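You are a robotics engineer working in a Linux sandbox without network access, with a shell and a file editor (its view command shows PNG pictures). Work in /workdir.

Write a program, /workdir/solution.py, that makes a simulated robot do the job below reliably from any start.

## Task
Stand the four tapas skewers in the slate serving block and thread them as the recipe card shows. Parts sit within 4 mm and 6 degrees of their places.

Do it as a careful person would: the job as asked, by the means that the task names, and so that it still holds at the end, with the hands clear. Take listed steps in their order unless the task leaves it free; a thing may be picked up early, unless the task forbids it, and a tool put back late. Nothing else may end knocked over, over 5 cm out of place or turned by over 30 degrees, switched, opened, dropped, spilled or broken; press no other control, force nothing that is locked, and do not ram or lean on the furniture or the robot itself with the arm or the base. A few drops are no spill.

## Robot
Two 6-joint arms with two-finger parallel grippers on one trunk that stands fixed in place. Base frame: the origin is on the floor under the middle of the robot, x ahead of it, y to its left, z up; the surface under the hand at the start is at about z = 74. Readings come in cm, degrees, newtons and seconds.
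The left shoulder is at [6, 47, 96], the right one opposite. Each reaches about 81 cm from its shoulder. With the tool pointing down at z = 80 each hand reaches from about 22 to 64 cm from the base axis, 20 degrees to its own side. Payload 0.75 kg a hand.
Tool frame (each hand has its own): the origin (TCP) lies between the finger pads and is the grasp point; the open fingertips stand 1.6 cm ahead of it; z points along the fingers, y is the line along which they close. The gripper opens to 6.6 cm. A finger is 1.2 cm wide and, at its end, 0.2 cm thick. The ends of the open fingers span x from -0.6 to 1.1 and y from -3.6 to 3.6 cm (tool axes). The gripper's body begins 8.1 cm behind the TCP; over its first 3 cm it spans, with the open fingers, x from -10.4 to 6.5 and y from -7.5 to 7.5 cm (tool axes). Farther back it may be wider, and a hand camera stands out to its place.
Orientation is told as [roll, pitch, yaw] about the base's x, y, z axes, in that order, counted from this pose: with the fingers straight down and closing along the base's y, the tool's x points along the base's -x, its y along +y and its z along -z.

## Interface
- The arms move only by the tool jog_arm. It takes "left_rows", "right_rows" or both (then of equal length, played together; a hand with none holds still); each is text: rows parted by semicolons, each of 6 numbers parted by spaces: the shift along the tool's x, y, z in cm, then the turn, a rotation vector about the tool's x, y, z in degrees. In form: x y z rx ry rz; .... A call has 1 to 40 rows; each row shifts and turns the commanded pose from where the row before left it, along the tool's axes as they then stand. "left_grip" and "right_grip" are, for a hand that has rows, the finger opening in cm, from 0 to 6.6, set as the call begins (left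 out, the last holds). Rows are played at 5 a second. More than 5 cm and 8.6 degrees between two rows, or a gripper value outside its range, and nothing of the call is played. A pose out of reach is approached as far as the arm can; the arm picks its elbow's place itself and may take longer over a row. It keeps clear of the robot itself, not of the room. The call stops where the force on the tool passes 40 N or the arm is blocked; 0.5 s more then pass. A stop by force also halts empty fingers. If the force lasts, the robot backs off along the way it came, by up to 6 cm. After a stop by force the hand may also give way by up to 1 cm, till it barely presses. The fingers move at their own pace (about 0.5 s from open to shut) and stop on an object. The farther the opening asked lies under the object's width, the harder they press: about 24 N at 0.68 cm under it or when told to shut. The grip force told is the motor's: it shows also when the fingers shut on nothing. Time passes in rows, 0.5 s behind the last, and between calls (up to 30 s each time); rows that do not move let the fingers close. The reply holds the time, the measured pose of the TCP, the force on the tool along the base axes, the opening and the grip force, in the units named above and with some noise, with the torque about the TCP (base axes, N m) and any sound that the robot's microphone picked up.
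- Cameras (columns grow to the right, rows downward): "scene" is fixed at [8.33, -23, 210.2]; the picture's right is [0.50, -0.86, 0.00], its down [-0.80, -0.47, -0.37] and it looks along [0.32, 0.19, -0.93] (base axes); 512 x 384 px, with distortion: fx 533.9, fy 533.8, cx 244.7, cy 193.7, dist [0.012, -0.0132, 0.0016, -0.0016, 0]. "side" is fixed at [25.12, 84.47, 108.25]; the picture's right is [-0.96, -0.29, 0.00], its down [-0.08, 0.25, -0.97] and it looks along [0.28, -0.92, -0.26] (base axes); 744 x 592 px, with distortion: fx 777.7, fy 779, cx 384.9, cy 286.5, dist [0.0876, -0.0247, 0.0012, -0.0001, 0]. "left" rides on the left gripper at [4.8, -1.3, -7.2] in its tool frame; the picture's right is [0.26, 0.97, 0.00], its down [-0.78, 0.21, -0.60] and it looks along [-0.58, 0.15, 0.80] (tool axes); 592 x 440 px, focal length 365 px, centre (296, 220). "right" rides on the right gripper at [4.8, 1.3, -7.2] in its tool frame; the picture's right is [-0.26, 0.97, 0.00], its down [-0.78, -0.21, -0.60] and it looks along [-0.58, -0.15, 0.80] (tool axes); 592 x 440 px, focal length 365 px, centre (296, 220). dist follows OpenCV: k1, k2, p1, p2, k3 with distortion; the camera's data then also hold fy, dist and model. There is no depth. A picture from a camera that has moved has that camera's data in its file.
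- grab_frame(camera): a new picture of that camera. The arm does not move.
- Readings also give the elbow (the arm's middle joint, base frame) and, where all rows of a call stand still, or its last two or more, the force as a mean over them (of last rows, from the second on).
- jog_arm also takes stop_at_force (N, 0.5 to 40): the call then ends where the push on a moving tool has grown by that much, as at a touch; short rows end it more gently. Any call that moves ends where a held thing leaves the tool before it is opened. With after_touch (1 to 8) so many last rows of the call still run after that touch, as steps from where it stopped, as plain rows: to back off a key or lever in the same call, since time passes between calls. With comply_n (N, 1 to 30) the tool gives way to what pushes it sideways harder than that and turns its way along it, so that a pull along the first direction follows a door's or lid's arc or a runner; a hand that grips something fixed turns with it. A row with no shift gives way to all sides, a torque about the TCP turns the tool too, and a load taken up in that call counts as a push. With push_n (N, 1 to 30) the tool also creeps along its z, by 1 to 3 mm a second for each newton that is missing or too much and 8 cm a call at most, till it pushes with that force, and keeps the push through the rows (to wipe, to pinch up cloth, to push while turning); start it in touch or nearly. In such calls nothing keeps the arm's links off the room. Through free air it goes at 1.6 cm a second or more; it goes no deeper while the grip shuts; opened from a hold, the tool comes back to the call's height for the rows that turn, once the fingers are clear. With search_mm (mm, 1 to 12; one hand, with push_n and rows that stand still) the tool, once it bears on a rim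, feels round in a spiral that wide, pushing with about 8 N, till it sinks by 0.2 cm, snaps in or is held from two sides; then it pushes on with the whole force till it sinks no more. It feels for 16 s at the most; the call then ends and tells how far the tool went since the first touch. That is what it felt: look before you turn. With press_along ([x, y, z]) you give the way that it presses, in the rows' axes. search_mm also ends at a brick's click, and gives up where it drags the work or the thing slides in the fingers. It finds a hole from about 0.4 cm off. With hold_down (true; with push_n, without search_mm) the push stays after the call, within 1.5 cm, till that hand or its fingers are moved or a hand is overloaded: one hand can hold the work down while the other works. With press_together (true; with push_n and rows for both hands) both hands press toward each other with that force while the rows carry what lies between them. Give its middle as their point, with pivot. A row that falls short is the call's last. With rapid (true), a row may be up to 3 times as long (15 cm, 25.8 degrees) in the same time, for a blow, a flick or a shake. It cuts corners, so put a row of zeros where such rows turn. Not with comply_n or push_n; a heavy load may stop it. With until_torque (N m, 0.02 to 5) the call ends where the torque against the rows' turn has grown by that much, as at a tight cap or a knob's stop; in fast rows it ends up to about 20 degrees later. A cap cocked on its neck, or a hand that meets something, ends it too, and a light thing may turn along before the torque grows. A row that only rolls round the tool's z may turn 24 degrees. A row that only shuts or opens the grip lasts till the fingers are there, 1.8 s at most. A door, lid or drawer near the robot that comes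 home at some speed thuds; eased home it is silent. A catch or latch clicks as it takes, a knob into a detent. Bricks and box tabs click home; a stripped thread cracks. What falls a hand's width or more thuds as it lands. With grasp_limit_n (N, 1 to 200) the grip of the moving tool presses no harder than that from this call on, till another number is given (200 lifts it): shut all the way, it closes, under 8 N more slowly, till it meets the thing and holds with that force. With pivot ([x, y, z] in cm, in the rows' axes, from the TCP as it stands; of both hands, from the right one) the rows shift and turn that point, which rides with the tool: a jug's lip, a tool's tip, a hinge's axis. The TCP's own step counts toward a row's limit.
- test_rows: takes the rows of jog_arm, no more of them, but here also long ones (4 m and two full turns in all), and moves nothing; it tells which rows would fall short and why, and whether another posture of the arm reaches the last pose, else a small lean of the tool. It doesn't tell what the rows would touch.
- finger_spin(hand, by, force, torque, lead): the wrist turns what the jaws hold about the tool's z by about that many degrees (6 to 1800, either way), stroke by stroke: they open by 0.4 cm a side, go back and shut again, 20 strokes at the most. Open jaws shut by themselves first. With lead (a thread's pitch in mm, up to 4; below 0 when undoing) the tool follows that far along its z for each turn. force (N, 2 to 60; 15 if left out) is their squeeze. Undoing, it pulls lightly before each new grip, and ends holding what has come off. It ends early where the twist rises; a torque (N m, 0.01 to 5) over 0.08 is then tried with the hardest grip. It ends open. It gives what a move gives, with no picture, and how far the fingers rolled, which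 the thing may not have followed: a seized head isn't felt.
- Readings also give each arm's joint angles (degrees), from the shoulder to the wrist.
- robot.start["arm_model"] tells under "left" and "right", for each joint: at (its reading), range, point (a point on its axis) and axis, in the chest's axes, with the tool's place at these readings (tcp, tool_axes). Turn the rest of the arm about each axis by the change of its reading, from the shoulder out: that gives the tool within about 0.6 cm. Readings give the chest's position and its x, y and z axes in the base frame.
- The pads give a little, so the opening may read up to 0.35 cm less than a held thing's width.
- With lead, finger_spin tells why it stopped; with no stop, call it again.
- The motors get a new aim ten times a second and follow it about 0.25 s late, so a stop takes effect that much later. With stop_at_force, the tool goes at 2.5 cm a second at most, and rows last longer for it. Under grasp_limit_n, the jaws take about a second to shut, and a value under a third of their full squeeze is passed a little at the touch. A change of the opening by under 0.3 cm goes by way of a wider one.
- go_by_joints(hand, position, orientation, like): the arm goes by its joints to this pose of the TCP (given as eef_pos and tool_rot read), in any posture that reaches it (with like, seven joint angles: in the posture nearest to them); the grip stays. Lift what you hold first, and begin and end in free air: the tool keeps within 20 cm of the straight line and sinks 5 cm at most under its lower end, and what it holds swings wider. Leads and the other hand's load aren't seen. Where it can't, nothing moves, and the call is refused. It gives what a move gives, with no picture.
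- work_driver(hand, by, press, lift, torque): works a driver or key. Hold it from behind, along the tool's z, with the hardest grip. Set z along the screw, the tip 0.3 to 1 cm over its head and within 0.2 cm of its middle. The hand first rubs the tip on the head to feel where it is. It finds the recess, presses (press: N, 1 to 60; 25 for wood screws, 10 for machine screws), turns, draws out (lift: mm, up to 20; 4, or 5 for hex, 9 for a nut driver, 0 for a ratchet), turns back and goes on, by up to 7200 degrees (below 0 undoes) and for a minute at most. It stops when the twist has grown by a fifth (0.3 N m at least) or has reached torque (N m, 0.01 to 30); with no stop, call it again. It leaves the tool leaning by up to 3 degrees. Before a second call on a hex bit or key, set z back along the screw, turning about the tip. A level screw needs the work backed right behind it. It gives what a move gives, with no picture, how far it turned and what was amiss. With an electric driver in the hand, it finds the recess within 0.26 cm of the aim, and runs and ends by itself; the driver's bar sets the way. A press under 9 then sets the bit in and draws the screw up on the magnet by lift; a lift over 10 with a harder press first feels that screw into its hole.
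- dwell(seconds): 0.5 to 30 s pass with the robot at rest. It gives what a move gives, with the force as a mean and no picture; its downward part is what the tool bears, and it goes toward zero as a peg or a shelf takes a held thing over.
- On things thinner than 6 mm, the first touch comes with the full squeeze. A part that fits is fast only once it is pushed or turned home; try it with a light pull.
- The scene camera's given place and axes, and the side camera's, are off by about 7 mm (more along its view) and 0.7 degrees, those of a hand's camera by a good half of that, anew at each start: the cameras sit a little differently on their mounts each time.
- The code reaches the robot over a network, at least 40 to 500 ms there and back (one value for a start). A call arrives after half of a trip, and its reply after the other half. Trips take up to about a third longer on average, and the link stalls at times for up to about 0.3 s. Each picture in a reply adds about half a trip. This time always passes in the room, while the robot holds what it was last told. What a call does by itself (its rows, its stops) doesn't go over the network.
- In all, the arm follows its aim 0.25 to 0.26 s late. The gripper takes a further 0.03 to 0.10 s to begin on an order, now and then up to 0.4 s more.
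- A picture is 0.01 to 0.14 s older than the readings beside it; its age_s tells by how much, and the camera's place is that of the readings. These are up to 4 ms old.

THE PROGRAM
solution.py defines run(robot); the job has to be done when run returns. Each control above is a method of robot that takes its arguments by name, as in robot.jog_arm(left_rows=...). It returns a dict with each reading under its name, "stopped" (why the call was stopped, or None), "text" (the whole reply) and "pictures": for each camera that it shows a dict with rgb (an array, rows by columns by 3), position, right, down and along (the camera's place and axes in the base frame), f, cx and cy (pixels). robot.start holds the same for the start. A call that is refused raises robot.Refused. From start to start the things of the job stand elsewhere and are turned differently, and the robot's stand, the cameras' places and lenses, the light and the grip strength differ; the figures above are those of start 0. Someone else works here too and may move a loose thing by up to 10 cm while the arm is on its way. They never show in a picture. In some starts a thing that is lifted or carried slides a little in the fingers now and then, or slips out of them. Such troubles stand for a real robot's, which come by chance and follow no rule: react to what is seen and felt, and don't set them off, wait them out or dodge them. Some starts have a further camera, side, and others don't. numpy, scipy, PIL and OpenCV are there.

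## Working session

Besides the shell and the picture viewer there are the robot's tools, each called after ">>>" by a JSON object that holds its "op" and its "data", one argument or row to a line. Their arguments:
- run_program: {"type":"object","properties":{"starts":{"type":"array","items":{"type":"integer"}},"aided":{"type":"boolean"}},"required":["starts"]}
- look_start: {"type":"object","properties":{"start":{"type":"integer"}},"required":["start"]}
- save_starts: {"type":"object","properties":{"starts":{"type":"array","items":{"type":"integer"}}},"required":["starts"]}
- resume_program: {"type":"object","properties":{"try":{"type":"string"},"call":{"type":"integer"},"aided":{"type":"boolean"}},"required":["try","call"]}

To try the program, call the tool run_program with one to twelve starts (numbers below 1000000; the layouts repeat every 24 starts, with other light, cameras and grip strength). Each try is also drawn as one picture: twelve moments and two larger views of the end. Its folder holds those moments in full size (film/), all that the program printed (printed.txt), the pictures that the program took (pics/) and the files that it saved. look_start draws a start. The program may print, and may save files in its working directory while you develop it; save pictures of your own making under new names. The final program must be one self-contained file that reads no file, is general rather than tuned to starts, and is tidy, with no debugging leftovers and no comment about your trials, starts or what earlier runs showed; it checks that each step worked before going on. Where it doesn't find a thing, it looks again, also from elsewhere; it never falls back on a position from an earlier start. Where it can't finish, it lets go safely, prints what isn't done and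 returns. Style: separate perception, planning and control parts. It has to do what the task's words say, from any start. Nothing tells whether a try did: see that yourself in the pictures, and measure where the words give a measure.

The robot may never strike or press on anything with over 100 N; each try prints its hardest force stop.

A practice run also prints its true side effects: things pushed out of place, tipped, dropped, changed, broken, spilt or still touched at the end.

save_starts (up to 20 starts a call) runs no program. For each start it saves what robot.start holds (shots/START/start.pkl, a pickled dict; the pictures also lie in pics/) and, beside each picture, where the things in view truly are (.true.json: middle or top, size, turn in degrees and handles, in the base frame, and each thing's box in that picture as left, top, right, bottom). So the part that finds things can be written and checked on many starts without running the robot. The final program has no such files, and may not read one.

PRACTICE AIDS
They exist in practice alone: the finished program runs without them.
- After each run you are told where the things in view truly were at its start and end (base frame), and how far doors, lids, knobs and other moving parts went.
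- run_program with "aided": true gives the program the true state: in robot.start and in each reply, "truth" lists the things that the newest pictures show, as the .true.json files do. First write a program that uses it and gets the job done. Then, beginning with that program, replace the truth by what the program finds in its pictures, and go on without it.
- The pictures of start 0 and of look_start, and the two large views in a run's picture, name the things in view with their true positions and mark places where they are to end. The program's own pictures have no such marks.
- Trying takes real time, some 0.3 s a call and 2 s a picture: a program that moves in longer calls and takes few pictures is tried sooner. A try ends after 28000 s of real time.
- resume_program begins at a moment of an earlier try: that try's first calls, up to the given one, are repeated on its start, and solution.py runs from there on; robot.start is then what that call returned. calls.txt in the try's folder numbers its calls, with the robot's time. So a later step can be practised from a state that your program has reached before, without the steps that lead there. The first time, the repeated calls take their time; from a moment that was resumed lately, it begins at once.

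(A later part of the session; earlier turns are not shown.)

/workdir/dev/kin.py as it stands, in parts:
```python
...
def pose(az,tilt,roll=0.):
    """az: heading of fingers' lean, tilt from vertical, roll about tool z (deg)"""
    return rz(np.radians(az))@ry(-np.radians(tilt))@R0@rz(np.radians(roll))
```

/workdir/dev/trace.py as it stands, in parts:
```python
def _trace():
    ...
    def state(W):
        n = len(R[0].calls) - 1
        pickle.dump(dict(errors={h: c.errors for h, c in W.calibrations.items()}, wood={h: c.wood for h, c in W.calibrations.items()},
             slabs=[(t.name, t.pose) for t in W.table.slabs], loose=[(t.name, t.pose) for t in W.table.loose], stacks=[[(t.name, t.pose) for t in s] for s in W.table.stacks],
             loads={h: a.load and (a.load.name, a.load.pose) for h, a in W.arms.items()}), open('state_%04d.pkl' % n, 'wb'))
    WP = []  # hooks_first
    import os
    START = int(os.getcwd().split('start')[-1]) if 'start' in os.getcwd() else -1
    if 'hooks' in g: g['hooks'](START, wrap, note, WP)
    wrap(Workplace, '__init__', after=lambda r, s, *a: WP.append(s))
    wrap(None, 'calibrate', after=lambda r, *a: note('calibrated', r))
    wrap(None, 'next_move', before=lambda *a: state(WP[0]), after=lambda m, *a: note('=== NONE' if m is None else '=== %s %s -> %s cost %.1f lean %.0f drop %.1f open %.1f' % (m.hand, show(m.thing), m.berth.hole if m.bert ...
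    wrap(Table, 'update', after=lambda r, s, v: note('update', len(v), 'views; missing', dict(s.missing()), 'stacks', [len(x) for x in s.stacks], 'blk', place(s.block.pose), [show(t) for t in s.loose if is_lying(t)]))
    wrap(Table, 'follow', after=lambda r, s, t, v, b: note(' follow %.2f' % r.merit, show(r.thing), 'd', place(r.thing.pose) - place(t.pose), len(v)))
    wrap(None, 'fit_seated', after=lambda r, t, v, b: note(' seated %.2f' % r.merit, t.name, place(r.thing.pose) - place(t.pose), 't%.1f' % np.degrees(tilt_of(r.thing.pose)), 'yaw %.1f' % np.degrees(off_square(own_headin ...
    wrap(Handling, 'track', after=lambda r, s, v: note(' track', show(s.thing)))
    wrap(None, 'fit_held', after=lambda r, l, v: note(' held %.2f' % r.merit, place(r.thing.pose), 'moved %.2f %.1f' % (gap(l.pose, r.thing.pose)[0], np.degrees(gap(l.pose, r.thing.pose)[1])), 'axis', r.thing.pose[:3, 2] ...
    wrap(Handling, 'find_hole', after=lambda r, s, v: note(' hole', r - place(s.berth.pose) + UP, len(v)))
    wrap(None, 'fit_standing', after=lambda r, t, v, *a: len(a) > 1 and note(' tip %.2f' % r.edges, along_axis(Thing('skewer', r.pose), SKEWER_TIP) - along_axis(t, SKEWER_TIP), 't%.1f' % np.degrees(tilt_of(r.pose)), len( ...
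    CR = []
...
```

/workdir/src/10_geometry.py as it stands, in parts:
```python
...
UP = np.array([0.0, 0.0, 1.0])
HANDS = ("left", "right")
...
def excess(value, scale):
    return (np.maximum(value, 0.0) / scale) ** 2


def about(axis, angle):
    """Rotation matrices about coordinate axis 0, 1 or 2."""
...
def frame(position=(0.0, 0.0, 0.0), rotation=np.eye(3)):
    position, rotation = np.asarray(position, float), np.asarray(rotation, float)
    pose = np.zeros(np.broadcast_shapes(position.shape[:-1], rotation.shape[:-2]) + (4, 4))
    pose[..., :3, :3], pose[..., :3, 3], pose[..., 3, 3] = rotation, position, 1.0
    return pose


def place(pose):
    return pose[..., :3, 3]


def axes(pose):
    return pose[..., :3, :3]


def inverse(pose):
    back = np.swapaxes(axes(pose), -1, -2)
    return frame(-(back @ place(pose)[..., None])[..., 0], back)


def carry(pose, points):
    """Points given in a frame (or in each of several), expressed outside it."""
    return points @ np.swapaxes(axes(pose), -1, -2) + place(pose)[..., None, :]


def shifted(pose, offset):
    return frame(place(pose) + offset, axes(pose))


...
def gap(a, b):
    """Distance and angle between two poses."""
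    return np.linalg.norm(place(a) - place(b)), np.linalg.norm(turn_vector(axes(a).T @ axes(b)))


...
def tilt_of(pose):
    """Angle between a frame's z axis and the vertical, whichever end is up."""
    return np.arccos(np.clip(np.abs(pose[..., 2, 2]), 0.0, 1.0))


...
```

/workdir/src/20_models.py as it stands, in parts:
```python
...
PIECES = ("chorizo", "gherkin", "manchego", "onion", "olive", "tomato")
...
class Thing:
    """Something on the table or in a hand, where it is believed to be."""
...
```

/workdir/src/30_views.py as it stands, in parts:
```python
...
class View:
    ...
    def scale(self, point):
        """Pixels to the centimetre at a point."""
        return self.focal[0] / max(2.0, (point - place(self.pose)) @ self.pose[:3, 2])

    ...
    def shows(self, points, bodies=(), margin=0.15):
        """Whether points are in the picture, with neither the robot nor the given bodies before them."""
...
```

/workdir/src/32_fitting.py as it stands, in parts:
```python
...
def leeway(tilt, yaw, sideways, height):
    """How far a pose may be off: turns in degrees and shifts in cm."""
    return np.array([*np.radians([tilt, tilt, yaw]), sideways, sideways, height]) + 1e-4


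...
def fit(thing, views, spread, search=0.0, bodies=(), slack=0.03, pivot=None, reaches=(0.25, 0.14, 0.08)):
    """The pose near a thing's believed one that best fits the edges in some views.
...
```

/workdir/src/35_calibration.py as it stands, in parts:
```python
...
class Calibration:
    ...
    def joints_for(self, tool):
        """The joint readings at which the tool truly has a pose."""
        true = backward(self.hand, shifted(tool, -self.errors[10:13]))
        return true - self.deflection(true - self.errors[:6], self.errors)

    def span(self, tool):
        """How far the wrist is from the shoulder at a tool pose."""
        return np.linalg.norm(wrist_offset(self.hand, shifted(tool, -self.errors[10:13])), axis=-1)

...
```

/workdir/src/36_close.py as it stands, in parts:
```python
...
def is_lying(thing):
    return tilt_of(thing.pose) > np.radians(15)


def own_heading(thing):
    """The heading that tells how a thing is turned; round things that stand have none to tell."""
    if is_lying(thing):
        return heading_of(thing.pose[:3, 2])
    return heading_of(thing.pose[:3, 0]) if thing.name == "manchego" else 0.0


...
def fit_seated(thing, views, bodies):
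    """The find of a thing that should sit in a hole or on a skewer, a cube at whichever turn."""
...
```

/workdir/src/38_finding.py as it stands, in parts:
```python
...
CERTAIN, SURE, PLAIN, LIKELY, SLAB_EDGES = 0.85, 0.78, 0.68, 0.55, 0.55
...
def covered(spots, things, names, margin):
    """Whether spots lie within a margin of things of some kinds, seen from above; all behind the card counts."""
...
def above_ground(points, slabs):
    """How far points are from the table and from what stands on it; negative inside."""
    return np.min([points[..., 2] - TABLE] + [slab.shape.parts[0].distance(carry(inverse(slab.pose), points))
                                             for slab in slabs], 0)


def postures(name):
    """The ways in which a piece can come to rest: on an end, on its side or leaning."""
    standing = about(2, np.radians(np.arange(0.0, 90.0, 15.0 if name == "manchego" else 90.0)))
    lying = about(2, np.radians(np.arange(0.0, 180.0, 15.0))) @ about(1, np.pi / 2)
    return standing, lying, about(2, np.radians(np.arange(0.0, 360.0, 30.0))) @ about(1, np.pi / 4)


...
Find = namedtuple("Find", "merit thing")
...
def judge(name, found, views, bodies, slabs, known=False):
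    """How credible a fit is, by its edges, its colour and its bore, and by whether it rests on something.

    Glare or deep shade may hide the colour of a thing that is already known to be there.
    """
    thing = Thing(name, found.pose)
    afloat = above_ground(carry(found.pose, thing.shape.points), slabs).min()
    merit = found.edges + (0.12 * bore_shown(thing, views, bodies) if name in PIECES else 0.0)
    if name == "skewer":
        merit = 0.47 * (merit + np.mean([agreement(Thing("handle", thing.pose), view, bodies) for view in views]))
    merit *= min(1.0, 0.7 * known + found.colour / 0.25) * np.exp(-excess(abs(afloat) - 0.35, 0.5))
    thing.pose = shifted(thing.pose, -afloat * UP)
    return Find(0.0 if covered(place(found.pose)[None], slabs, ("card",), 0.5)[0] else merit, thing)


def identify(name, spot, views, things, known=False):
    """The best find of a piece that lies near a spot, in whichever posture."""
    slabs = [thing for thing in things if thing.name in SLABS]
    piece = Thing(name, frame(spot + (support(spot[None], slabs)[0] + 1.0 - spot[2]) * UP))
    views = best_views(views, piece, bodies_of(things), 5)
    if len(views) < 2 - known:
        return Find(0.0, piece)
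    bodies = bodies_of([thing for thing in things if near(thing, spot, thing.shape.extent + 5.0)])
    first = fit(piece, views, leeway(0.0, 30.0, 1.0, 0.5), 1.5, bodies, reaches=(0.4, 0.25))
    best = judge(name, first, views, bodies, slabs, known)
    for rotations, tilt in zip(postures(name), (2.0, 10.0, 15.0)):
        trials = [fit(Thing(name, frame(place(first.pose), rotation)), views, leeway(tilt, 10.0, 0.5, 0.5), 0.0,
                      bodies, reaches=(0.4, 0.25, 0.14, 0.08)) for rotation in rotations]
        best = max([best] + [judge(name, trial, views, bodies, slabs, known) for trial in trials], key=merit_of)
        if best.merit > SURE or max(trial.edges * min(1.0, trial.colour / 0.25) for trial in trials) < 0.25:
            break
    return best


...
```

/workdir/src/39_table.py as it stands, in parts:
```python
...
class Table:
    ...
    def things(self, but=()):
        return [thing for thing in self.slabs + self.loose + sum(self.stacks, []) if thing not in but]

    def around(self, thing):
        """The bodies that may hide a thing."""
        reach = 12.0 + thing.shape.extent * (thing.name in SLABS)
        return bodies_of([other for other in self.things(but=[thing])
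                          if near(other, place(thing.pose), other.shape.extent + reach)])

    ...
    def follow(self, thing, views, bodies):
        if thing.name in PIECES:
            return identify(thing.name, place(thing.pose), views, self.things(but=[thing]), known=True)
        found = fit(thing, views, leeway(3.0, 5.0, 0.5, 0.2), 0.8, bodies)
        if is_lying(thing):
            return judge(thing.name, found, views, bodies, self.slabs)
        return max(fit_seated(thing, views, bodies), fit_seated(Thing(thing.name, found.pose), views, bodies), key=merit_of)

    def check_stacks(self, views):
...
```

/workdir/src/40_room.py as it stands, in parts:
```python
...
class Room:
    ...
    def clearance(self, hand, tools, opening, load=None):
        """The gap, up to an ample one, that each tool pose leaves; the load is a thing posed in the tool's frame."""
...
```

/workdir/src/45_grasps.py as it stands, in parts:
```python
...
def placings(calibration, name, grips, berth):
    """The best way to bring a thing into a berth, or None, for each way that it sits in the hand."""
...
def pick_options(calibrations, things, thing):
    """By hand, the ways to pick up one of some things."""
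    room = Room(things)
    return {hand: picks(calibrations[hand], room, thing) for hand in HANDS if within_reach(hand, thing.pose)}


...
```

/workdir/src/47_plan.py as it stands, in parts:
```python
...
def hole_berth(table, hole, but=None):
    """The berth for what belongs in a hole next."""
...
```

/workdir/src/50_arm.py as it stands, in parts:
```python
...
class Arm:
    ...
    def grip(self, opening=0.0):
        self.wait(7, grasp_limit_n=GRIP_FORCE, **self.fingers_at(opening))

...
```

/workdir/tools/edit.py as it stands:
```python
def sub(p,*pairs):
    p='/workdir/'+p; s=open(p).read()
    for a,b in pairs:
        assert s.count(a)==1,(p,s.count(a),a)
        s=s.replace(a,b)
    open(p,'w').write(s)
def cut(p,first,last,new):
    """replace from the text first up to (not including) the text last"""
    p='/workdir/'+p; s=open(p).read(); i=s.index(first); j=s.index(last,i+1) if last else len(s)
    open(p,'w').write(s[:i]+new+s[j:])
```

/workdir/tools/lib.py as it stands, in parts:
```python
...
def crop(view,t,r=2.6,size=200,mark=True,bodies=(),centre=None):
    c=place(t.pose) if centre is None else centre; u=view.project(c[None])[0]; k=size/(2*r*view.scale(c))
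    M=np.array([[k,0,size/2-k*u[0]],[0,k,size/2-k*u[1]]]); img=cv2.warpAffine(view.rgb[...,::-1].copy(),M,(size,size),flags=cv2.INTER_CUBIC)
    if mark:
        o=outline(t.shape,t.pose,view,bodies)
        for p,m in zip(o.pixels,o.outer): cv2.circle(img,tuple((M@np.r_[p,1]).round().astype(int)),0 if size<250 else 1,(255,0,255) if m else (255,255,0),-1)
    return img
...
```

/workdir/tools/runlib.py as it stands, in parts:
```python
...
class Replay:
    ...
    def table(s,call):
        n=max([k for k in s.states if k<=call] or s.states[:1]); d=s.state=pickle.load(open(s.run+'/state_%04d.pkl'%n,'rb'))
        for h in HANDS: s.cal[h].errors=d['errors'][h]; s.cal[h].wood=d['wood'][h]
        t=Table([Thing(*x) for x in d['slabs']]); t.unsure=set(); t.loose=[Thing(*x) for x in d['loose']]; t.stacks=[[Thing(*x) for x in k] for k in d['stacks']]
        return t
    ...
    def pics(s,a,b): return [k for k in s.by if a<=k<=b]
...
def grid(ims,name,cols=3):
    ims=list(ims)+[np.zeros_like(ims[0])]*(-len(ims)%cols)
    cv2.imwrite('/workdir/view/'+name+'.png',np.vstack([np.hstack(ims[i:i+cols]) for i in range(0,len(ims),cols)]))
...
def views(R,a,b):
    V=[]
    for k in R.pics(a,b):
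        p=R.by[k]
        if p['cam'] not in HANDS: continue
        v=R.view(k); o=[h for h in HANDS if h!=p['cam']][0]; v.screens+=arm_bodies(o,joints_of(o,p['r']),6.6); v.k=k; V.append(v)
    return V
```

```bash
cd /workdir; cat > tools/_a.py <<'E'
from runlib import *
R=Replay('030_start50809'); ims=[]
for a,b,st in ((230,234,229),(250,253,249),(317,321,316),(322,332,316),(602,605,601)):
    T=R.table(st); V=views(R,a,b); c=[t for t in T.loose if t.name=='chorizo'][0]
    for v in V[-3:]:
        im=crop(v,c,3.2,260); cv2.putText(im,str(v.k),(4,16),0,.6,(0,255,255),2); ims.append(im)
grid(ims,'a',4)
E
./py tools/_a.py; sed -n 195,331p src/38_finding.py; cat src/36_close.py
```

```text
        dark = cv2.GaussianBlur(mosaic(views, heights + 1.8, dark_spots, bodies)[0], (0, 0), 0.7)
        maps = [maps[0] * ~pale, 0.6 * dark * cv2.dilate(colour, np.ones((3, 3)))]
    ground = on_worktop(GRID) & ~covered(GRID, slabs, ("card", "rack"), 0.3) & ~covered(GRID, things, PIECES + ("skewer",), 0.5)
    found = [peak for merit in maps for peak in peaks(merit * ground, 16, 2.0)]
    return [spot for _, spot, merit in sorted(found, key=lambda peak: -peak[2]) if merit > 0.08]


def overlap(one, other):
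    """Whether two finds are of one and the same thing."""
    beads = [carry(thing.pose, thing.shape.beads[:, :3]) for thing in (one, other)]
    return np.median(KDTree(beads[0]).query(beads[1])[0]) < (0.8 if one.name == "skewer" else 1.5)


def distinct(finds, missing, least):
    """The best finds that have a least merit, no two at one place and no more of a kind than are missing."""
    things = []
    for merit, thing in sorted(finds, key=merit_of, reverse=True):
        if (merit > least and sum(other.name == thing.name for other in things) < missing[thing.name]
                and not any(overlap(other, thing) for other in things)):
            things.append(thing)
    return things


def find_pieces(views, things, missing):
    """Pieces that are not among the known things; missing tells how many of each kind."""
    finds = []
    for name in sorted((name for name in PIECES if missing[name] > 0), key=lambda name: name == "onion"):
        for spot in piece_spots(views, things + distinct(finds, missing, SURE), name):
            sure = distinct(finds, missing, SURE)
            if sum(piece.name == name for piece in sure) >= missing[name]:
                break
            if not any(near(piece, spot, 1.5) for piece in sure):
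                finds.append(identify(name, spot, views, things + sure))
    return distinct([find for find in finds if not any(
        near(thing, place(find.thing.pose), 1.2) for thing in things if thing.name in PIECES)], missing, LIKELY)


def share_in_sight(thing, views):
    points = carry(thing.pose, thing.shape.skin)
    return np.any([view.shows(points) for view in views], 0).mean()


def fit_slab(slab, views, bodies):
    return fit(slab, best_views(views, slab, bodies, 6), leeway(0.0, 4.0, 1.5, 0.0), 2.0, bodies,
               reaches=(1.0, 0.5, 0.25, 0.1))


def find_card(views):
    """The card, at that one of its likely places where its whole outline and its colour fit best."""
    fits = [fit_slab(Thing("card", pose), views, ()) for pose in slab_guesses(views, "card", 6)]
    return Thing("card", max(fits, key=lambda found: found.edges * found.colour).pose)


def thin_lines(view, bodies):
    """The sight lines to both ends of each thin line that a view shows beside some bodies."""
    ground = cv2.medianBlur(view.rgb, 11).astype(np.float32)
    standing_out = np.linalg.norm((view.rgb - ground) @ OPPONENTS, axis=-1) > 0.15 * (0.5 * ground.max(-1) + 15.0)
    ends = cv2.HoughLinesP(np.uint8(standing_out), 1.0, np.radians(1.0), 20, minLineLength=25, maxLineGap=3)
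    ends = np.reshape([] if ends is None else ends, (-1, 2, 2))
    rays = unit(np.dstack([(ends - view.centre) / view.focal, np.ones(ends.shape[:2])])) @ axes(view.pose).T
    far = place(view.pose) + 90.0 * np.linspace(rays[:, 0], rays[:, 1], 16, axis=1)
    return rays[np.mean(view.shows(far, bodies, 0.3) * view.thin_line(view.project(far)), 1) > 0.4]


def triangulate(eye, rays, other_eye, other_rays):
    """The stretches in space that a line from one eye can have in common with a line from another."""
    planes = unit(np.cross(other_rays[:, 0], other_rays[:, 1]))
    slopes = np.einsum("aei,bi->abe", rays, planes)
    depths = (planes @ (other_eye - eye))[:, None] / np.where(np.abs(slopes) < 0.15, np.inf, slopes)
    line, other = np.nonzero(np.all((depths > 8.0) & (depths < 60.0), -1))
    ends = eye + depths[line, other, :, None] * rays[line]
    points = np.linspace(ends[:, 0], ends[:, 1], 16, axis=1)
    sides = np.cross(other_rays[other], planes[other, None]) * [[-1.0], [1.0]]
    common = np.all(np.einsum("npi,nei->npe", points - other_eye, sides) > 0.0, -1)
    first, last, rows = common.argmax(1), 15 - common[:, ::-1].argmax(1), np.arange(len(points))
    return np.stack([points[rows, first], points[rows, last]], 1)[common.sum(1) > 5]


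def shaft_shown(ends, views, bodies):
    """From 0 to 1 for pairs of ends: whether some views show a thin line all the way between them."""
    points = np.linspace(ends[:, 0], ends[:, 1], 12, axis=1)
    lengths, (seen, shown) = np.linalg.norm(ends[:, 1] - ends[:, 0], axis=1), np.zeros((2, len(ends), 12))
    for view in views:
        pixels = view.project(points)
        stretch = np.linalg.norm(pixels[:, -1] - pixels[:, 0], axis=1) / lengths
        weights = view.shows(points, bodies, 0.05) * np.minimum(1.0, stretch[:, None] / 9.0) ** 2
        some = weights.any(1)
        seen += weights
        shown[some] += weights[some] * view.thin_line(pixels[some])
    return np.mean(shown / (seen + 0.2), 1)


def shaft_guesses(views, things, count):
    """The middles and directions of the likeliest shafts anywhere on the table, at whichever slant."""
    slabs = [thing for thing in things if thing.name in SLABS]
    bodies = bodies_of([thing for thing in things if thing.name == "card" or thing not in slabs])
    lines = [(place(view.pose), thin_lines(view, bodies)) for view in views]
    ends = np.concatenate([np.zeros((0, 2, 3))] + [triangulate(*one, *other) for one, other in itertools.combinations(lines, 2)])
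    lengths, heights = np.linalg.norm(ends[:, 1] - ends[:, 0], axis=1), above_ground(ends, slabs)
    keep = ((lengths > 2.5) & (lengths < 13.0) & (heights.min(1) > 0.0) & (heights.min(1) < 5.0) & (heights.mean(1) > 0.3)
            & on_worktop(ends, (2.0, 12.0)).all(1) & ~covered(ends, slabs, ("card",), 0.0).any(1))
    ends, lengths = ends[keep], lengths[keep]
    merits = shaft_shown(ends, views, bodies_of(things)) * np.minimum(1.0, 0.6 + lengths / 15.0)
    guesses = []
    while len(guesses) < count and merits.max(initial=0.0) > 0.4:
        middle, way = ends[merits.argmax()].mean(0), unit(np.subtract(*ends[merits.argmax()]))
        guesses.append((middle, way * np.sign(way[2])))
        merits[np.linalg.norm(np.cross(ends - middle, way), axis=2).max(1) < 0.8] = 0.0
    return guesses


def skewer_along(middle, way, views, things):
    """The best find of a skewer whose shaft runs through a point, in a direction or against it."""
    slabs, bodies = [thing for thing in things if thing.name in SLABS], bodies_of(things)
    finds = []
    for pointing, height in itertools.product((way, UP if way[2] > 0.9 else -way), np.arange(2.0, 7.7, 0.8)):
        skewer = Thing("skewer", frame(middle, turn_between(UP, pointing)) @ frame(-height * UP))
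        chosen = best_views(views, skewer, bodies)
        if len(chosen) > 1:
            found = fit(skewer, chosen, leeway(6.0, 6.0, 0.4, 0.4), 0.4, bodies, pivot=frame(middle),
                        reaches=(0.4, 0.25, 0.14, 0.08))
            finds.append(judge("skewer", found, chosen, bodies, slabs))
    return max(finds, key=merit_of, default=Find(0.0, None))


def find_skewers(views, things, missing):
    """Skewers that are not among the known things: in the rack, or else wherever they have fallen."""
    rack, finds = next(thing for thing in things if thing.name == "rack"), []
    for along in RACK_HOLES if missing["skewer"] else ():
        skewer = Thing("skewer", rack.pose @ frame((along, 0.0, COLLAR_IN_RACK)))
        if not any(thing.name == "skewer" and near(thing, place(skewer.pose), 1.5) for thing in things):
            finds.append(fit_seated(skewer, best_views(views, skewer, bodies_of(things)), bodies_of(things)))
    racked = distinct(finds, missing, LIKELY)
    if len(racked) < missing["skewer"]:
        finds = [skewer_along(*guess, views, things + racked) for guess in shaft_guesses(views, things + racked, 10)]
        racked += distinct(finds, missing - Counter(skewer=len(racked)), LIKELY)
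    return racked


# =============================================================================
# Perception: things in the hand and right before it
# =============================================================================

def is_lying(thing):
    return tilt_of(thing.pose) > np.radians(15)


def own_heading(thing):
    """The heading that tells how a thing is turned; round things that stand have none to tell."""
    if is_lying(thing):
        return heading_of(thing.pose[:3, 2])
    return heading_of(thing.pose[:3, 0]) if thing.name == "manchego" else 0.0


def off_square(angle):
    """An angle less the nearest multiple of a quarter turn."""
    return (angle + np.pi / 4) % (np.pi / 2) - np.pi / 4


def pressed_side(load):
    """The direction, in a load's own frame, along which the pads press it."""
    across = load.pose[1, :3]
    if load.name == "manchego" or abs(across[2]) > 0.8:
        return np.sign(across) * (np.abs(across) == np.abs(across).max())
    return unit(across * [1.0, 1.0, 0.0])


def pressed_width(load):
    return np.ptp(load.shape.parts[0].corners @ pressed_side(load))


def fit_held(load, view):
    """The find of a load, which is posed in the tool's frame and may have slid or turned between the pads."""
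    centre = place(load.pose) * [1.0, 0.0, 1.0]
    squared = turn_between(axes(load.pose) @ pressed_side(load), [0.0, 1.0, 0.0]) @ axes(load.pose)
    swung = about(1, np.radians([8, -8, 18, -18, 32, -32, 50, -50, 70, -70, 90])) @ squared
    spread, best = np.array([*np.radians([3.0, 6.0, 3.0]), 0.25, 0.06, 0.25]), None
    for rotation, search in itertools.product([squared, axes(load.pose), *swung], (0.3, 1.0)):
        guess = Thing(load.name, view.tool @ frame(centre, rotation))
        found = fit(guess, [view], spread, search, slack=0.0, pivot=view.tool @ frame(centre))
        best = found if best is None or found.edges > best.edges + 0.04 else best
        if best.edges > CERTAIN:
            break
    # One picture tells little of distance, so a load that has not moved across the line of sight keeps most of it.
    pose = inverse(view.tool) @ best.pose
    sight, shift = unit(centre - place(inverse(view.tool) @ view.pose)), place(pose) - centre
    if np.linalg.norm(np.cross(sight, shift)) < 0.2:
        pose = shifted(pose, -0.65 * (shift @ sight) * sight)
    return Find(best.edges, Thing(load.name, pose))


def along_axis(thing, height):
    """The point at a height on a thing's own axis."""
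    return place(thing.pose) + height * thing.pose[:3, 2]


def fit_standing(skewer, views, bodies, slack=0.03):
    """The fit of a skewer that stands in a hole, upright or leaning as far as the hole lets it."""
    foot, best = frame(along_axis(skewer, PEG_MIDDLE)), None
    leans = np.radians(np.concatenate([np.zeros((1, 3)), ring(4.5, count=8), ring(8.0, count=12)]))
    for pose in [skewer.pose, *(foot @ frame(rotation=turn(leans)) @ frame(-PEG_MIDDLE * UP))]:
        found = fit(Thing("skewer", pose), views, leeway(2.0, 0.0, 0.2, 0.12), 0.35, bodies, slack, foot, (0.12, 0.1, 0.07))
        best = found if best is None or found.edges > best.edges + 0.02 else best
        if best.edges > CERTAIN:
            break
    return best


def fit_seated(thing, views, bodies):
    """The find of a thing that should sit in a hole or on a skewer, a cube at whichever turn."""
    if thing.name == "skewer":
        best = fit_standing(thing, views, bodies)
    else:
        turns = np.radians(np.arange(0.0, 90.0, 15.0 if thing.name == "manchego" else 90.0))
        spread = leeway(2.5, 8.0 * (thing.name == "manchego"), 0.35, 0.12)
        best = max((fit(Thing(thing.name, thing.pose @ frame(rotation=about(2, angle))), views, spread, search, bodies)
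                    for angle in turns for search in (0.3, 0.8)), key=lambda found: found.edges)
    return Find(best.edges * min(1.0, 0.5 + best.colour / 0.2), Thing(thing.name, best.pose))
```

View /workdir/view/a.png

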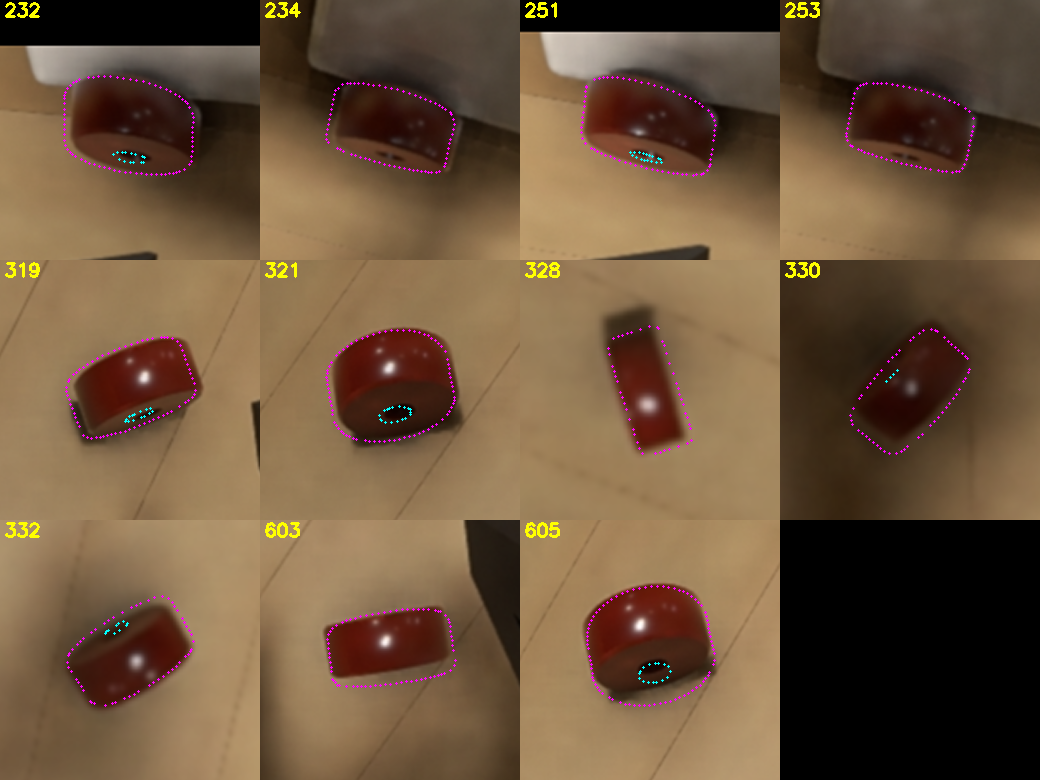

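```bash
cd /workdir; cat > tools/t_ident.py <<'E'
from runlib import *
def cases():
    out=[]
    for run,st,a,b,name in (('030_start50809',266,41,270,'chorizo'),('030_start50809',294,283,298,'chorizo'),('030_start50809',316,314,1018,'chorizo'),('029_start60073',266,41,270,'chorizo'),('030_start60002',80,41,330,'chorizo')):
        R=Replay(run); T=R.table(st); c=[t for t in T.loose if t.name==name and is_lying(t)]
        if not c: print('none',run); continue
        c=c[0]; bodies=T.around(c); V=[]
        for k in R.pics(a,b):
            if R.by[k]['cam'] not in HANDS or R.by[k]['r'][R.by[k]['cam']+'_grip_width']<3.3: continue
            v=views(R,k,k)[0]
            if v.scale(place(c.pose))>8 and v.shows(carry(c.pose,c.shape.skin),bodies).mean()>0.8: V.append(v)
        V=V[:40]
        for _ in range(2): c.pose=fit(c,V,leeway(15,15,.5,.5),0.6,bodies,reaches=(0.4,.25,.14,.08)).pose
        V=[v for v in V if fit(c,[v],leeway(2,2,.1,.1),0.6,bodies).edges>0.45]
        print(run,st,len(V),place(c.pose),np.degrees(tilt_of(c.pose)),flush=True)
        out.append((run,T,c,V))
    return out
if __name__=='__main__':
    rng=np.random.default_rng(0)
    for run,T,c,V in cases():
        res=[]; t=time.time()
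        for i in range(16):
            sel=[V[j] for j in rng.choice(len(V),min(len(V),2+i%3),replace=False)]
            f=identify(c.name,place(c.pose)+rng.normal(0,.4,3)*[1,1,0],sel,T.things(but=[c]),known=i%2==0)
            ang=np.degrees(np.arccos(min(1,abs(f.thing.pose[:3,2]@c.pose[:3,2])))); d=gap(f.thing.pose,c.pose)[0]
            res.append('%.2f%s'%(f.merit,'' if ang<12 and d<.45 else '(%.0f,%.1f)'%(ang,d)))
        print(run,' '.join(res),'%.1fs'%((time.time()-t)/16),flush=True)
E
./py tools/t_ident.py
```

```text
030_start50809 266 19 [62.25 19.03 75.42] 47.83534940020017
030_start50809 294 5 [53.9  28.24 76.49] 89.78737990279959
030_start50809 316 40 [25.61 -0.52 75.49] 89.80368159498272
029_start60073 266 17 [62.22 19.05 75.45] 48.39196300851102
none 030_start60002
030_start50809 0.29(48,0.9) 0.89 0.37(48,0.7) 0.79 0.95 0.57 0.39(48,0.7) 0.85 0.69 0.83 0.40(45,0.4) 0.99 0.88 0.43(49,0.7) 0.53 0.40(24,0.4) 0.6s
030_start50809 0.59(16,0.4) 0.77 0.88 0.88 0.77 0.85 0.85 0.58(13,0.3) 0.56 0.71 0.70 0.89 0.45(77,0.7) 0.55 0.89 0.89 0.6s
030_start50809 0.14(90,0.8) 0.02(90,1.0) 0.23(90,0.8) 0.78 0.41(90,1.3) 0.07(90,0.9) 0.39(90,0.9) 0.13(90,0.9) 0.27(90,0.9) 0.47(15,0.2) 1.05 0.11(90,0.8) 0.36(90,0.8) 0.73 0.36(90,0.9) 0.68 0.2s
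029_start60073 0.38(48,0.8) 0.50 0.99 1.00 0.39(48,0.7) 0.84 0.52(28,0.7) 0.93 0.37(48,0.8) 0.68 0.82 0.37(48,0.4) 0.81 0.70 0.63 0.88 0.6s
```

```bash
cd /workdir; cp -r src keep/src_030; cat > tools/_e.py <<'E'
from edit import *
sub('src/38_finding.py',
('''    for rotations, tilt in zip(postures(name), (2.0, 10.0, 15.0)):
        trials = [fit(Thing(name, frame(place(first.pose), rotation)), views, leeway(tilt, 10.0, 0.5, 0.5), 0.0,
                      bodies, reaches=(0.4, 0.25, 0.14, 0.08)) for rotation in rotations]
        best = max([best] + [judge(name, trial, views, bodies, slabs, known) for trial in trials], key=merit_of)
        if best.merit > SURE or max(trial.edges * min(1.0, trial.colour / 0.25) for trial in trials) < 0.25:
            break
    return best
''','''    for rotations, tilt, search in zip(postures(name), (2.0, 10.0, 15.0), (0.0, 1.0, 1.0)):
        starts = [resting(Thing(name, frame(place(first.pose), rotation)), slabs) for rotation in rotations]
        trials = [fit(Thing(name, pose if search else frame(place(first.pose), axes(pose))), views, leeway(tilt, 10.0, 0.5, 0.5), search,
                      bodies, reaches=(0.4, 0.25, 0.14, 0.08)) for pose in starts]
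        best = max([best] + [judge(name, trial, views, bodies, slabs, known) for trial in trials], key=merit_of)
        if best.merit > SURE or max((trial.edges + 0.3 * (name == "chorizo")) * min(1.0, trial.colour / 0.25) for trial in trials) < 0.25:
            break
    return best
'''),
('''def postures(name):''','''def resting(thing, slabs):
    """A thing's pose, raised or lowered until it touches what lies under it."""
    return shifted(thing.pose, -above_ground(carry(thing.pose, thing.shape.points), slabs).min() * UP)


def postures(name):'''))
E
python3 tools/_e.py; ./py tools/t_ident.py; cat tools/t_find.py
```

```text
030_start50809 266 19 [62.25 19.03 75.42] 47.83534940020017
030_start50809 294 5 [53.9  28.24 76.49] 89.78737990279959
030_start50809 316 40 [25.61 -0.52 75.49] 89.80368159498272
029_start60073 266 17 [62.22 19.05 75.45] 48.39196300851102
none 030_start60002
030_start50809 0.89 0.95 0.71 0.91 0.94 0.95 0.73 0.93 0.94 0.91 0.88 0.99 0.94 0.94 0.77 0.79 1.1s
030_start50809 0.92 0.81 0.86 0.89 0.81 0.85 0.89 0.79 0.80 0.92 0.81 0.89 0.89 0.80 0.89 0.89 0.6s
030_start50809 0.14(90,0.8) 0.94 0.93 0.75 0.88 0.95 0.39(90,0.9) 0.13(90,0.9) 0.84 0.83 1.05 0.93 0.85 0.91 0.92 0.67 0.5s
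029_start60073 0.67 0.77 0.99 0.99 0.93 0.88 0.64(24,0.7) 0.94 0.85 0.80 0.88 0.89 0.92 0.85 0.91 0.88 1.1s
from runlib import *
import collections
_id=identify; LOG=[]
def identify2(*a,**k):
    f=_id(*a,**k); LOG.append(f); return f
import lib; lib.identify=identify2
def data(run):
    if '010_' in run:
        cal,b,T,V,sc=surveyed(run); return T,V,[Thing(*x) for x in pickle.load(open(run+'/slabs.pkl','rb'))]
    R=Replay(run[5:]); n=R.states[0]; t=R.table(n); T=truethings(truth(int(run.split('start')[1])%24)); b=[x for x in T if x.name=='block'][0]
    if b.pose[:3,0]@t.block.pose[:3,0]<0: b.pose=b.pose@frame(rotation=about(2,np.pi))
    off=t.block.pose@inverse(b.pose)
    for x in T: x.pose=off@x.pose
    return T,views(R,0,n),t.slabs
ALL=sys.argv[2:] or RUNS+sorted(glob.glob('runs/016_*'))
for run in ALL[int(sys.argv[1])::2]:
    T,V,slabs=data(run); t0=time.time(); LOG.clear()
    F=find_pieces(V,slabs+[t for t in T if t.name=='skewer'],collections.Counter(PIECES*2)); line='%s %d tried %d %.0fs '%(run[5:],len(F),len(LOG),time.time()-t0)
    for m,p in LOG:
        t=min(T,key=lambda t:gap(t.pose,p.pose)[0]); d=place(p.pose)-place(t.pose); got=p in F; tilt=np.degrees(tilt_of(p.pose))
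        if got and t.name==p.name and np.abs(d).max()<.55 and m>.78 and abs(tilt-min(t.tilt,180-t.tilt))<8 or not got and m<.6 or got and p.name=='tomato' and m>.8 and tilt<5 and np.linalg.norm(d)>2: continue
        line+='\n    %s %s m%.2f tilt %.0f'%('GOT' if got else 'rej',p.name,m,tilt)+(' true %s %s tilt %d'%(t.name,d,t.tilt) if np.linalg.norm(d)<2 else ' at %s'%place(p.pose))
    print(line,flush=True)
```

```bash
cd /workdir; cat > tools/_e.py <<'E'
from edit import *
sub('src/38_finding.py',
('''    """The best find of a piece that lies near a spot, in whichever posture."""
''','''    """The best find of a piece that lies near a spot, in whichever posture.

    Where one posture fits not at all, the others are left untried, except for a slice, which looks unlike in each.
    """
'''),
('''    for rotations, tilt, search in zip(postures(name), (2.0, 10.0, 15.0), (0.0, 1.0, 1.0)):
        starts = [resting(Thing(name, frame(place(first.pose), rotation)), slabs) for rotation in rotations]
        trials = [fit(Thing(name, pose if search else frame(place(first.pose), axes(pose))), views, leeway(tilt, 10.0, 0.5, 0.5), search,
                      bodies, reaches=(0.4, 0.25, 0.14, 0.08)) for pose in starts]
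        best = max([best] + [judge(name, trial, views, bodies, slabs, known) for trial in trials], key=merit_of)
        if best.merit > SURE or max((trial.edges + 0.3 * (name == "chorizo")) * min(1.0, trial.colour / 0.25) for trial in trials) < 0.25:
            break
''','''    for rotations, tilt, search in zip(postures(name), (2.0, 10.0, 15.0), (0.0, 1.0, 1.0)):
        guesses = [Thing(name, pose) for pose in frame(place(first.pose), rotations)]
        trials = [fit(resting(guess, slabs) if search else guess, views, leeway(tilt, 10.0, 0.5, 0.5), search, bodies,
                      reaches=(0.4, 0.25, 0.14, 0.08)) for guess in guesses]
        best = max([best] + [judge(name, trial, views, bodies, slabs, known) for trial in trials], key=merit_of)
        promise = max(trial.edges * min(1.0, trial.colour / 0.25) for trial in trials)
        if best.merit > SURE or promise < 0.25 and name != "chorizo":
            break
'''),
('''    """A thing's pose, raised or lowered until it touches what lies under it."""
    return shifted(thing.pose, -above_ground(carry(thing.pose, thing.shape.points), slabs).min() * UP)
''','''    """A thing like another, but raised or lowered until it touches what lies under it."""
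    return Thing(thing.name, shifted(thing.pose, -above_ground(carry(thing.pose, thing.shape.points), slabs).min() * UP))
'''),
('''    afloat = above_ground(carry(found.pose, thing.shape.points), slabs).min()
''','''    at_rest = resting(thing, slabs)
'''),
('''np.exp(-excess(abs(afloat) - 0.35, 0.5))
    thing.pose = shifted(thing.pose, -afloat * UP)
    return Find(0.0 if covered(place(found.pose)[None], slabs, ("card",), 0.5)[0] else merit, thing)
''','''np.exp(-excess(gap(thing.pose, at_rest.pose)[0] - 0.35, 0.5))
    return Find(0.0 if covered(place(found.pose)[None], slabs, ("card",), 0.5)[0] else merit, at_rest)
'''))
sub('src/39_table.py',
('''        if thing.name in PIECES:
            return identify(thing.name, place(thing.pose), views, self.things(but=[thing]), known=True)
        found = fit(thing, views, leeway(3.0, 5.0, 0.5, 0.2), 0.8, bodies)
        if is_lying(thing):
            return judge(thing.name, found, views, bodies, self.slabs)
        return max(fit_seated(thing, views, bodies), fit_seated(Thing(thing.name, found.pose), views, bodies), key=merit_of)
''','''        """The find of a loose thing at or near its believed place."""
        found = fit(thing, views, leeway(3.0, 5.0, 0.5, 0.2), 0.8, bodies)
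        finds = [judge(thing.name, found, views, bodies, self.slabs)] if is_lying(thing) else []
        if thing.name in PIECES:
            finds.append(identify(thing.name, place(thing.pose), views, self.things(but=[thing]), known=True))
        elif not is_lying(thing):
            finds += [fit_seated(guess, views, bodies) for guess in (thing, Thing(thing.name, found.pose))]
        return max(finds, key=merit_of)
'''))
E
python3 tools/_e.py; (./py tools/t_ident.py > /tmp/a0 &) ; cat > tools/_a.py <<'E'
from runlib import *
R=Replay('029_start60073')
for st in (403,462,482,502,524,544,564):
    T=R.table(st); name,pose=R.state['loads']['right']; cal=R.cal['right']; T.held=Thing(name,np.eye(4))
    berth=hole_berth(T,0)
    poses=berth.pose@frame(rotation=about(2,berth.turns)); poses=np.concatenate([poses,poses@frame(rotation=about(0,np.pi))])
    tools=poses@inverse(pose); ok=(tools[:,2,2]<-np.cos(np.radians(68)))&(np.abs(tools[:,2,1])<.35); tools=tools[ok]
    t=tools[np.argmin(cal.span(tools))]; H=np.linspace(berth.entry,0,9)
    tt=np.array([shifted(t,h*UP) for h in H])
    print(st,'grip',place(pose),'lean %.1f'%np.degrees(tilt_of(t)),'span',cal.span(tt).max().round(2),'sh',np.degrees(cal.joints_for(tt)[:,1]).max().round(1),'pitch',np.degrees(cal.joints_for(tt)[:,4]).min().round(1),'gaps',berth.room.clearance('right',tt,2.0),berth.room.clearance('right',tt,2.9), berth.highest_release)
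E
./py tools/_a.py; grep -E "^(39[0-9]|40[0-3]|4[5-6][0-9]|57[0-9]|58[0-9]) " runs/029_start60073/notes.txt | cut -c1-150; sleep 45; cat /tmp/a0
```

```text
403 grip [ 0.25 -0.03  1.15] lean 44.6 span 60.31 sh 67.8 pitch 37.9 gaps [1.35 0.79 0.64 0.66 0.65 0.68 0.66 0.69 0.  ] [1.35 1.23 1.09 1.07 0.89 0.77 0.74 0.74 0.  ] 5.100095136100518
462 grip [ 0.23 -0.03  1.07] lean 44.3 span 60.17 sh 67.1 pitch 36.1 gaps [1.32 0.79 0.64 0.67 0.65 0.68 0.67 0.69 0.06] [1.32 1.24 1.05 1.08 0.94 0.81 0.79 0.8  0.06] 5.100095136100518
482 grip [ 0.34 -0.03  1.11] lean 45.1 span 60.03 sh 66.6 pitch 34.9 gaps [ 1.45  0.78  0.63  0.66  0.64  0.67  0.66  0.69 -0.02] [ 1.45  1.23  1.08  1.06  0.96  0.84  0.81  0.73 -0.02] 5.100095136100518
502 grip [ 0.2  -0.03  1.04] lean 44.5 span 60.1 sh 66.9 pitch 35.5 gaps [ 1.28  0.79  0.64  0.67  0.66  0.68  0.67  0.7  -0.01] [ 1.28  1.24  1.05  1.08  0.94  0.81  0.79  0.73 -0.01] 5.100095136100518
524 grip [ 0.32 -0.01  1.26] lean 45.0 span 60.04 sh 66.5 pitch 35.5 gaps [ 1.46  0.79  0.7   0.67  0.66  0.68  0.67  0.69 -0.01] [ 1.46  1.24  1.09  1.08  0.84  0.71  0.73  0.71 -0.01] 5.100095136100518
544 grip [ 0.23 -0.03  1.1 ] lean 44.6 span 60.04 sh 66.6 pitch 35.1 gaps [ 1.33  0.77  0.63  0.66  0.64  0.67  0.65  0.68 -0.02] [ 1.33  1.22  1.06  1.06  0.92  0.79  0.76  0.72 -0.02] 5.100095136100518
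564 grip [ 0.23 -0.03  1.06] lean 44.6 span 60.11 sh 66.9 pitch 35.6 gaps [ 1.32  0.78  0.63  0.66  0.65  0.67  0.66  0.69 -0.01] [ 1.32  1.23  1.05  1.07  0.94  0.81  0.79  0.73 -0.01] 5.100095136100518
390  follow 1.04 manchego [25.93 -0.17 75.01] t0 h90 d [-0.07 -0.17  0.01] 1
390 === right manchego [25.93 -0.17 75.01] t0 h90 -> 0 cost 12.3 lean 45 drop 0.4 open 3.9
395  follow 0.99 manchego [25.84  0.04 75.02] t1 h88 d [-0.09  0.21  0.01] 2
397  track manchego [25.86  0.01 75.11] t1 h88
399  track manchego [25.86  0.   75.12] t1 h88
403  held 0.93 [ 0.25 -0.03  1.15] moved 0.17 3.6 axis [-0.7  -0.   -0.71] w 2.03
403 !!! Rethink
403 === right manchego [25.86  0.   75.12] t1 h88 -> 2 cost 5.5 lean 45 drop 0.0 open 2.0
454  follow 0.97 manchego [25.96  0.15 75.01] t1 h38 d [ 0.04 -0.03  0.  ] 2
456  track manchego [25.91  0.24 75.05] t1 h38
458  track manchego [25.92  0.2  75.08] t0 h38
462  held 0.93 [ 0.23 -0.03  1.07] moved 0.10 1.4 axis [-0.7   0.   -0.72] w 1.97
462 !!! Rethink
462 === right manchego [25.92  0.2  75.08] t0 h38 -> [ 26. -14.  75.] cost 19.8 lean 45 drop 0.0 open 2.0
464  held 0.95 [ 0.23 -0.03  1.07] moved 0.00 0.4 axis [-0.69  0.   -0.72] w 1.97
572  follow 1.02 manchego [ 26.2  -14.03  75.02] t1 h19 d [ 0.2  -0.03  0.02] 1
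572 === right manchego [ 26.2  -14.03  75.02] t1 h19 -> 0 cost 10.0 lean 45 drop 1.4 open 3.7
576  follow 1.03 manchego [ 26.27 -14.07  75.02] t1 h19 d [ 0.07 -0.03  0.  ] 2
578  track manchego [ 26.26 -14.05  74.96] t1 h19
580  track manchego [ 26.25 -14.05  74.98] t1 h19
584  held 0.93 [ 0.2  -0.03  1.12] moved 0.17 1.0 axis [-0.7   0.01 -0.71] w 1.98
030_start50809 266 19 [62.25 19.03 75.42] 47.83534940020017
030_start50809 294 5 [53.9  28.24 76.49] 89.78737990279959
030_start50809 316 40 [25.61 -0.52 75.49] 89.80368159498272
029_start60073 266 17 [62.22 19.05 75.45] 48.39196300851102
none 030_start60002
030_start50809 0.89 0.95 0.71 0.91 0.94 0.95 0.73 0.93 0.94 0.91 0.88 0.99 0.94 0.94 0.77 0.79 1.1s
030_start50809 0.92 0.81 0.86 0.89 0.81 0.85 0.89 0.79 0.80 0.92 0.81 0.89 0.89 0.80 0.89 0.89 0.5s
030_start50809 0.83 0.94 0.93 0.75 0.88 0.95 0.96 0.85 0.84 0.83 1.05 0.93 0.85 0.91 0.92 0.67 0.6s
```

```bash
cd /workdir; cat > tools/_a.py <<'E'
from runlib import *
R=Replay('029_start60073')
for st in (449,470,552):
    T=R.table(st); cal=R.cal['right']; th=min((t for t in T.loose if t.name=='manchego'),key=lambda t:place(t.pose)[0])
    berth=hole_berth(T,0); P=pick_options(R.cal,T.things(),th)['right']; W=placings(cal,'manchego',[p.grip for p in P],berth)
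    print(st,place(th.pose),np.degrees(own_heading(th)))
    for p in P:
        if abs(np.degrees(np.arccos(abs(p.grip[2,2])))-50)<7:
            w=W[[q is p for q in P].index(True)]
            print('  lean %.0f grip'%np.degrees(tilt_of(p.tool)),place(p.grip),p.grip[:3,2],'cost %.1f'%p.cost,np.degrees(cal.joints_for(p.tool)).round(), w and 'way %.1f drop %.1f span %.2f'%(w.cost,w.drop,cal.span(np.array([shifted(w.pose@inverse(p.grip),h*UP) for h in (0,berth.entry)])).max()))
E
./py tools/_a.py; cat tools/t_plan.py
```

```text
449 [25.92  0.18 75.01] 40.15017037196749
  lean 45 grip [0.3 0.  1.1] [ 0.71  0.   -0.7 ] cost 3.5 [50. 48.  0. 63. 52. 57.] None
  lean 45 grip [ 0.3 -0.   1.1] [-0.71 -0.   -0.7 ] cost 3.7 [  51.   47.    0.   63.   52. -122.] way 7.3 drop 0.4 span 59.87
  lean 50 grip [0.3  0.   1.09] [-0.77 -0.   -0.64] cost 4.2 [  49.   49.    0.   69.   55. -128.] way 7.8 drop 2.4 span 58.48
  lean 55 grip [ 0.3  -0.    1.07] [-0.82 -0.   -0.57] cost 4.9 [  48.   51.   -0.   73.   58. -132.] way 11.1 drop 3.4 span 57.23
470 [ 25.87 -13.87  75.01] 19.774640511942597
  lean 45 grip [ 0.3 -0.   1.1] [ 0.72 -0.   -0.7 ] cost 2.5 [ 48.  55. -16.  22.  91.  22.] None
  lean 45 grip [0.3 0.  1.1] [-0.72  0.   -0.7 ] cost 3.2 [  48.   53.  -14.   22.   91. -158.] way 7.3 drop 1.4 span 59.71
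  lean 50 grip [0.3  0.   1.09] [-0.77  0.   -0.63] cost 3.5 [  48.   57.  -19.   24.   96. -158.] way 8.2 drop 2.4 span 58.33
  lean 45 grip [0.3 0.  1.1] [ 0.71 -0.01 -0.71] cost 4.3 [36. 34. 33. 79. 45. 32.] None
  lean 55 grip [ 0.3  -0.    1.07] [-0.83  0.   -0.56] cost 4.5 [  47.   61.  -23.   25.  102. -157.] way 11.7 drop 4.4 span 57.09
  lean 45 grip [0.3 0.  1.1] [-0.71  0.01 -0.71] cost 4.9 [  37.   34.   33.   79.   45. -147.] way 7.7 drop 0.4 span 59.94
  lean 50 grip [0.3  0.   1.09] [-0.77 -0.01 -0.64] cost 7.9 [ 67.  59. -24. -13. 101. 164.] way 7.7 drop 2.4 span 58.54
552 [ 26.17 -13.84  75.01] 18.280973263604686
  lean 45 grip [0.3 0.  1.1] [-0.71  0.   -0.7 ] cost 3.2 [  48.   53.  -14.   23.   91. -157.] way 7.4 drop 0.4 span 59.80
  lean 50 grip [0.3  0.   1.09] [-0.77  0.   -0.64] cost 3.5 [  47.   57.  -19.   24.   96. -157.] way 7.9 drop 2.4 span 58.41
  lean 45 grip [0.3 0.  1.1] [ 0.71 -0.01 -0.71] cost 4.4 [36. 34. 33. 80. 44. 32.] None
  lean 55 grip [0.3  0.   1.07] [-0.82  0.   -0.57] cost 4.5 [  47.   61.  -24.   26.  102. -157.] way 11.4 drop 3.4 span 57.17
  lean 50 grip [0.3  0.   1.09] [-0.77  0.01 -0.64] cost 5.6 [  35.   36.   33.   84.   49. -153.] way 7.6 drop 2.4 span 58.52
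from lib import *
def layout(s):
    st=start(s); T=truethings(truth(s)); run=f'/workdir/runs/010_start{s}'
    cal={h:Calibration(h,inverse(pose_from_reading(st[h+'_eef_pos'],st[h+'_tool_rot']))@camera_pose(st['pictures'][h]),View(st['pictures'][h])) for h in HANDS}
    b=[x for x in T if x.name=='block'][0]; sk=[x for x in T if x.name=='skewer']; sk.sort(key=lambda t:t.pose[0,3]+.1*t.pose[1,3]); d=place(sk[-1].pose)-place(sk[0].pose)
    if b.pose[1,0]>0: b.pose=b.pose@frame(rotation=about(2,np.pi))
    c=np.mean([place(x.pose) for x in sk],0); c[2]=74; rack=Thing('rack',frame(c,about(2,heading_of(d))))
    if os.path.exists(run+'/slabs.pkl'):
        S=[Thing(*x) for x in pickle.load(open(run+'/slabs.pkl','rb'))]; F=[b,rack]+[x for x in S if x.name in('card','board')]; P=[Thing(*x) for x in pickle.load(open(run+'/pieces.pkl','rb'))]
        for x in F: x.pose[2,3]=TABLE
    else:
        v=View(st['pictures']['scene']); v.wood=table_tone([v])
        F=[b,rack,Thing('card',slab_guesses([v],'card',1)[0])]+[Thing('board',p) for p in slab_guesses([v],'board',2)]; P=[x for x in T if x.name in PIECES]
        for p in P: p.pose=p.pose@frame(rotation=about(1,np.radians(p.tilt)))
        F=[f for f in F if f.name!='board' or not any(covered(place(p.pose)[None],[f],('board',),.8)[0] and p.pose[2,3]<75.4 for p in P+[b,rack])]
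    for p in P: p.pose=shifted(p.pose,-np.clip(above_ground(carry(p.pose,p.shape.points),F).min(),-.4,.4)*UP)
    t=Table(F); t.unsure=set(); t.loose=sk+P
    if t.missing()['tomato']:
        x=Thing('tomato',frame()); sp,_=free_spots(t,x); x.pose=frame(sp[np.linalg.norm(sp-[40,-35,74],axis=1).argmin()]+1.2*UP); t.loose.append(x)
    return cal,t
def play(s):
    cal,t=layout(s); t0=time.time(); out=f'{s}:'
    for k in range(30):
        if not t.open_holes(): break
        m=next_move(cal,t)
        if m is None: out+=' STUCK %s %s'%(t.open_holes(),[(x.name,place(x.pose)[:2].round()) for x in t.loose if x.name in [t.next_on(h).name for h in t.open_holes()]]); break
        src='*' if m.thing not in t.loose else ''
        out+=' %s%s%s%s'%(m.thing.name[:2],src,m.hand[0].upper(),'_' if m.berth.hole is None else m.berth.hole)+('(%.0f)'%m.cost if m.cost>7 else '')+('d%.0f'%m.way.drop if m.way.drop>1.5 else '')
        t.take(m.thing); t.put(m.way.pose,m.berth.hole)
    print(out,'t%.0f'%(time.time()-t0),flush=True)
if __name__=='__main__':
    L=[int(x) for x in sys.argv[2:]] or range(24)
    for s in L[int(sys.argv[1])::2]: play(s)
```

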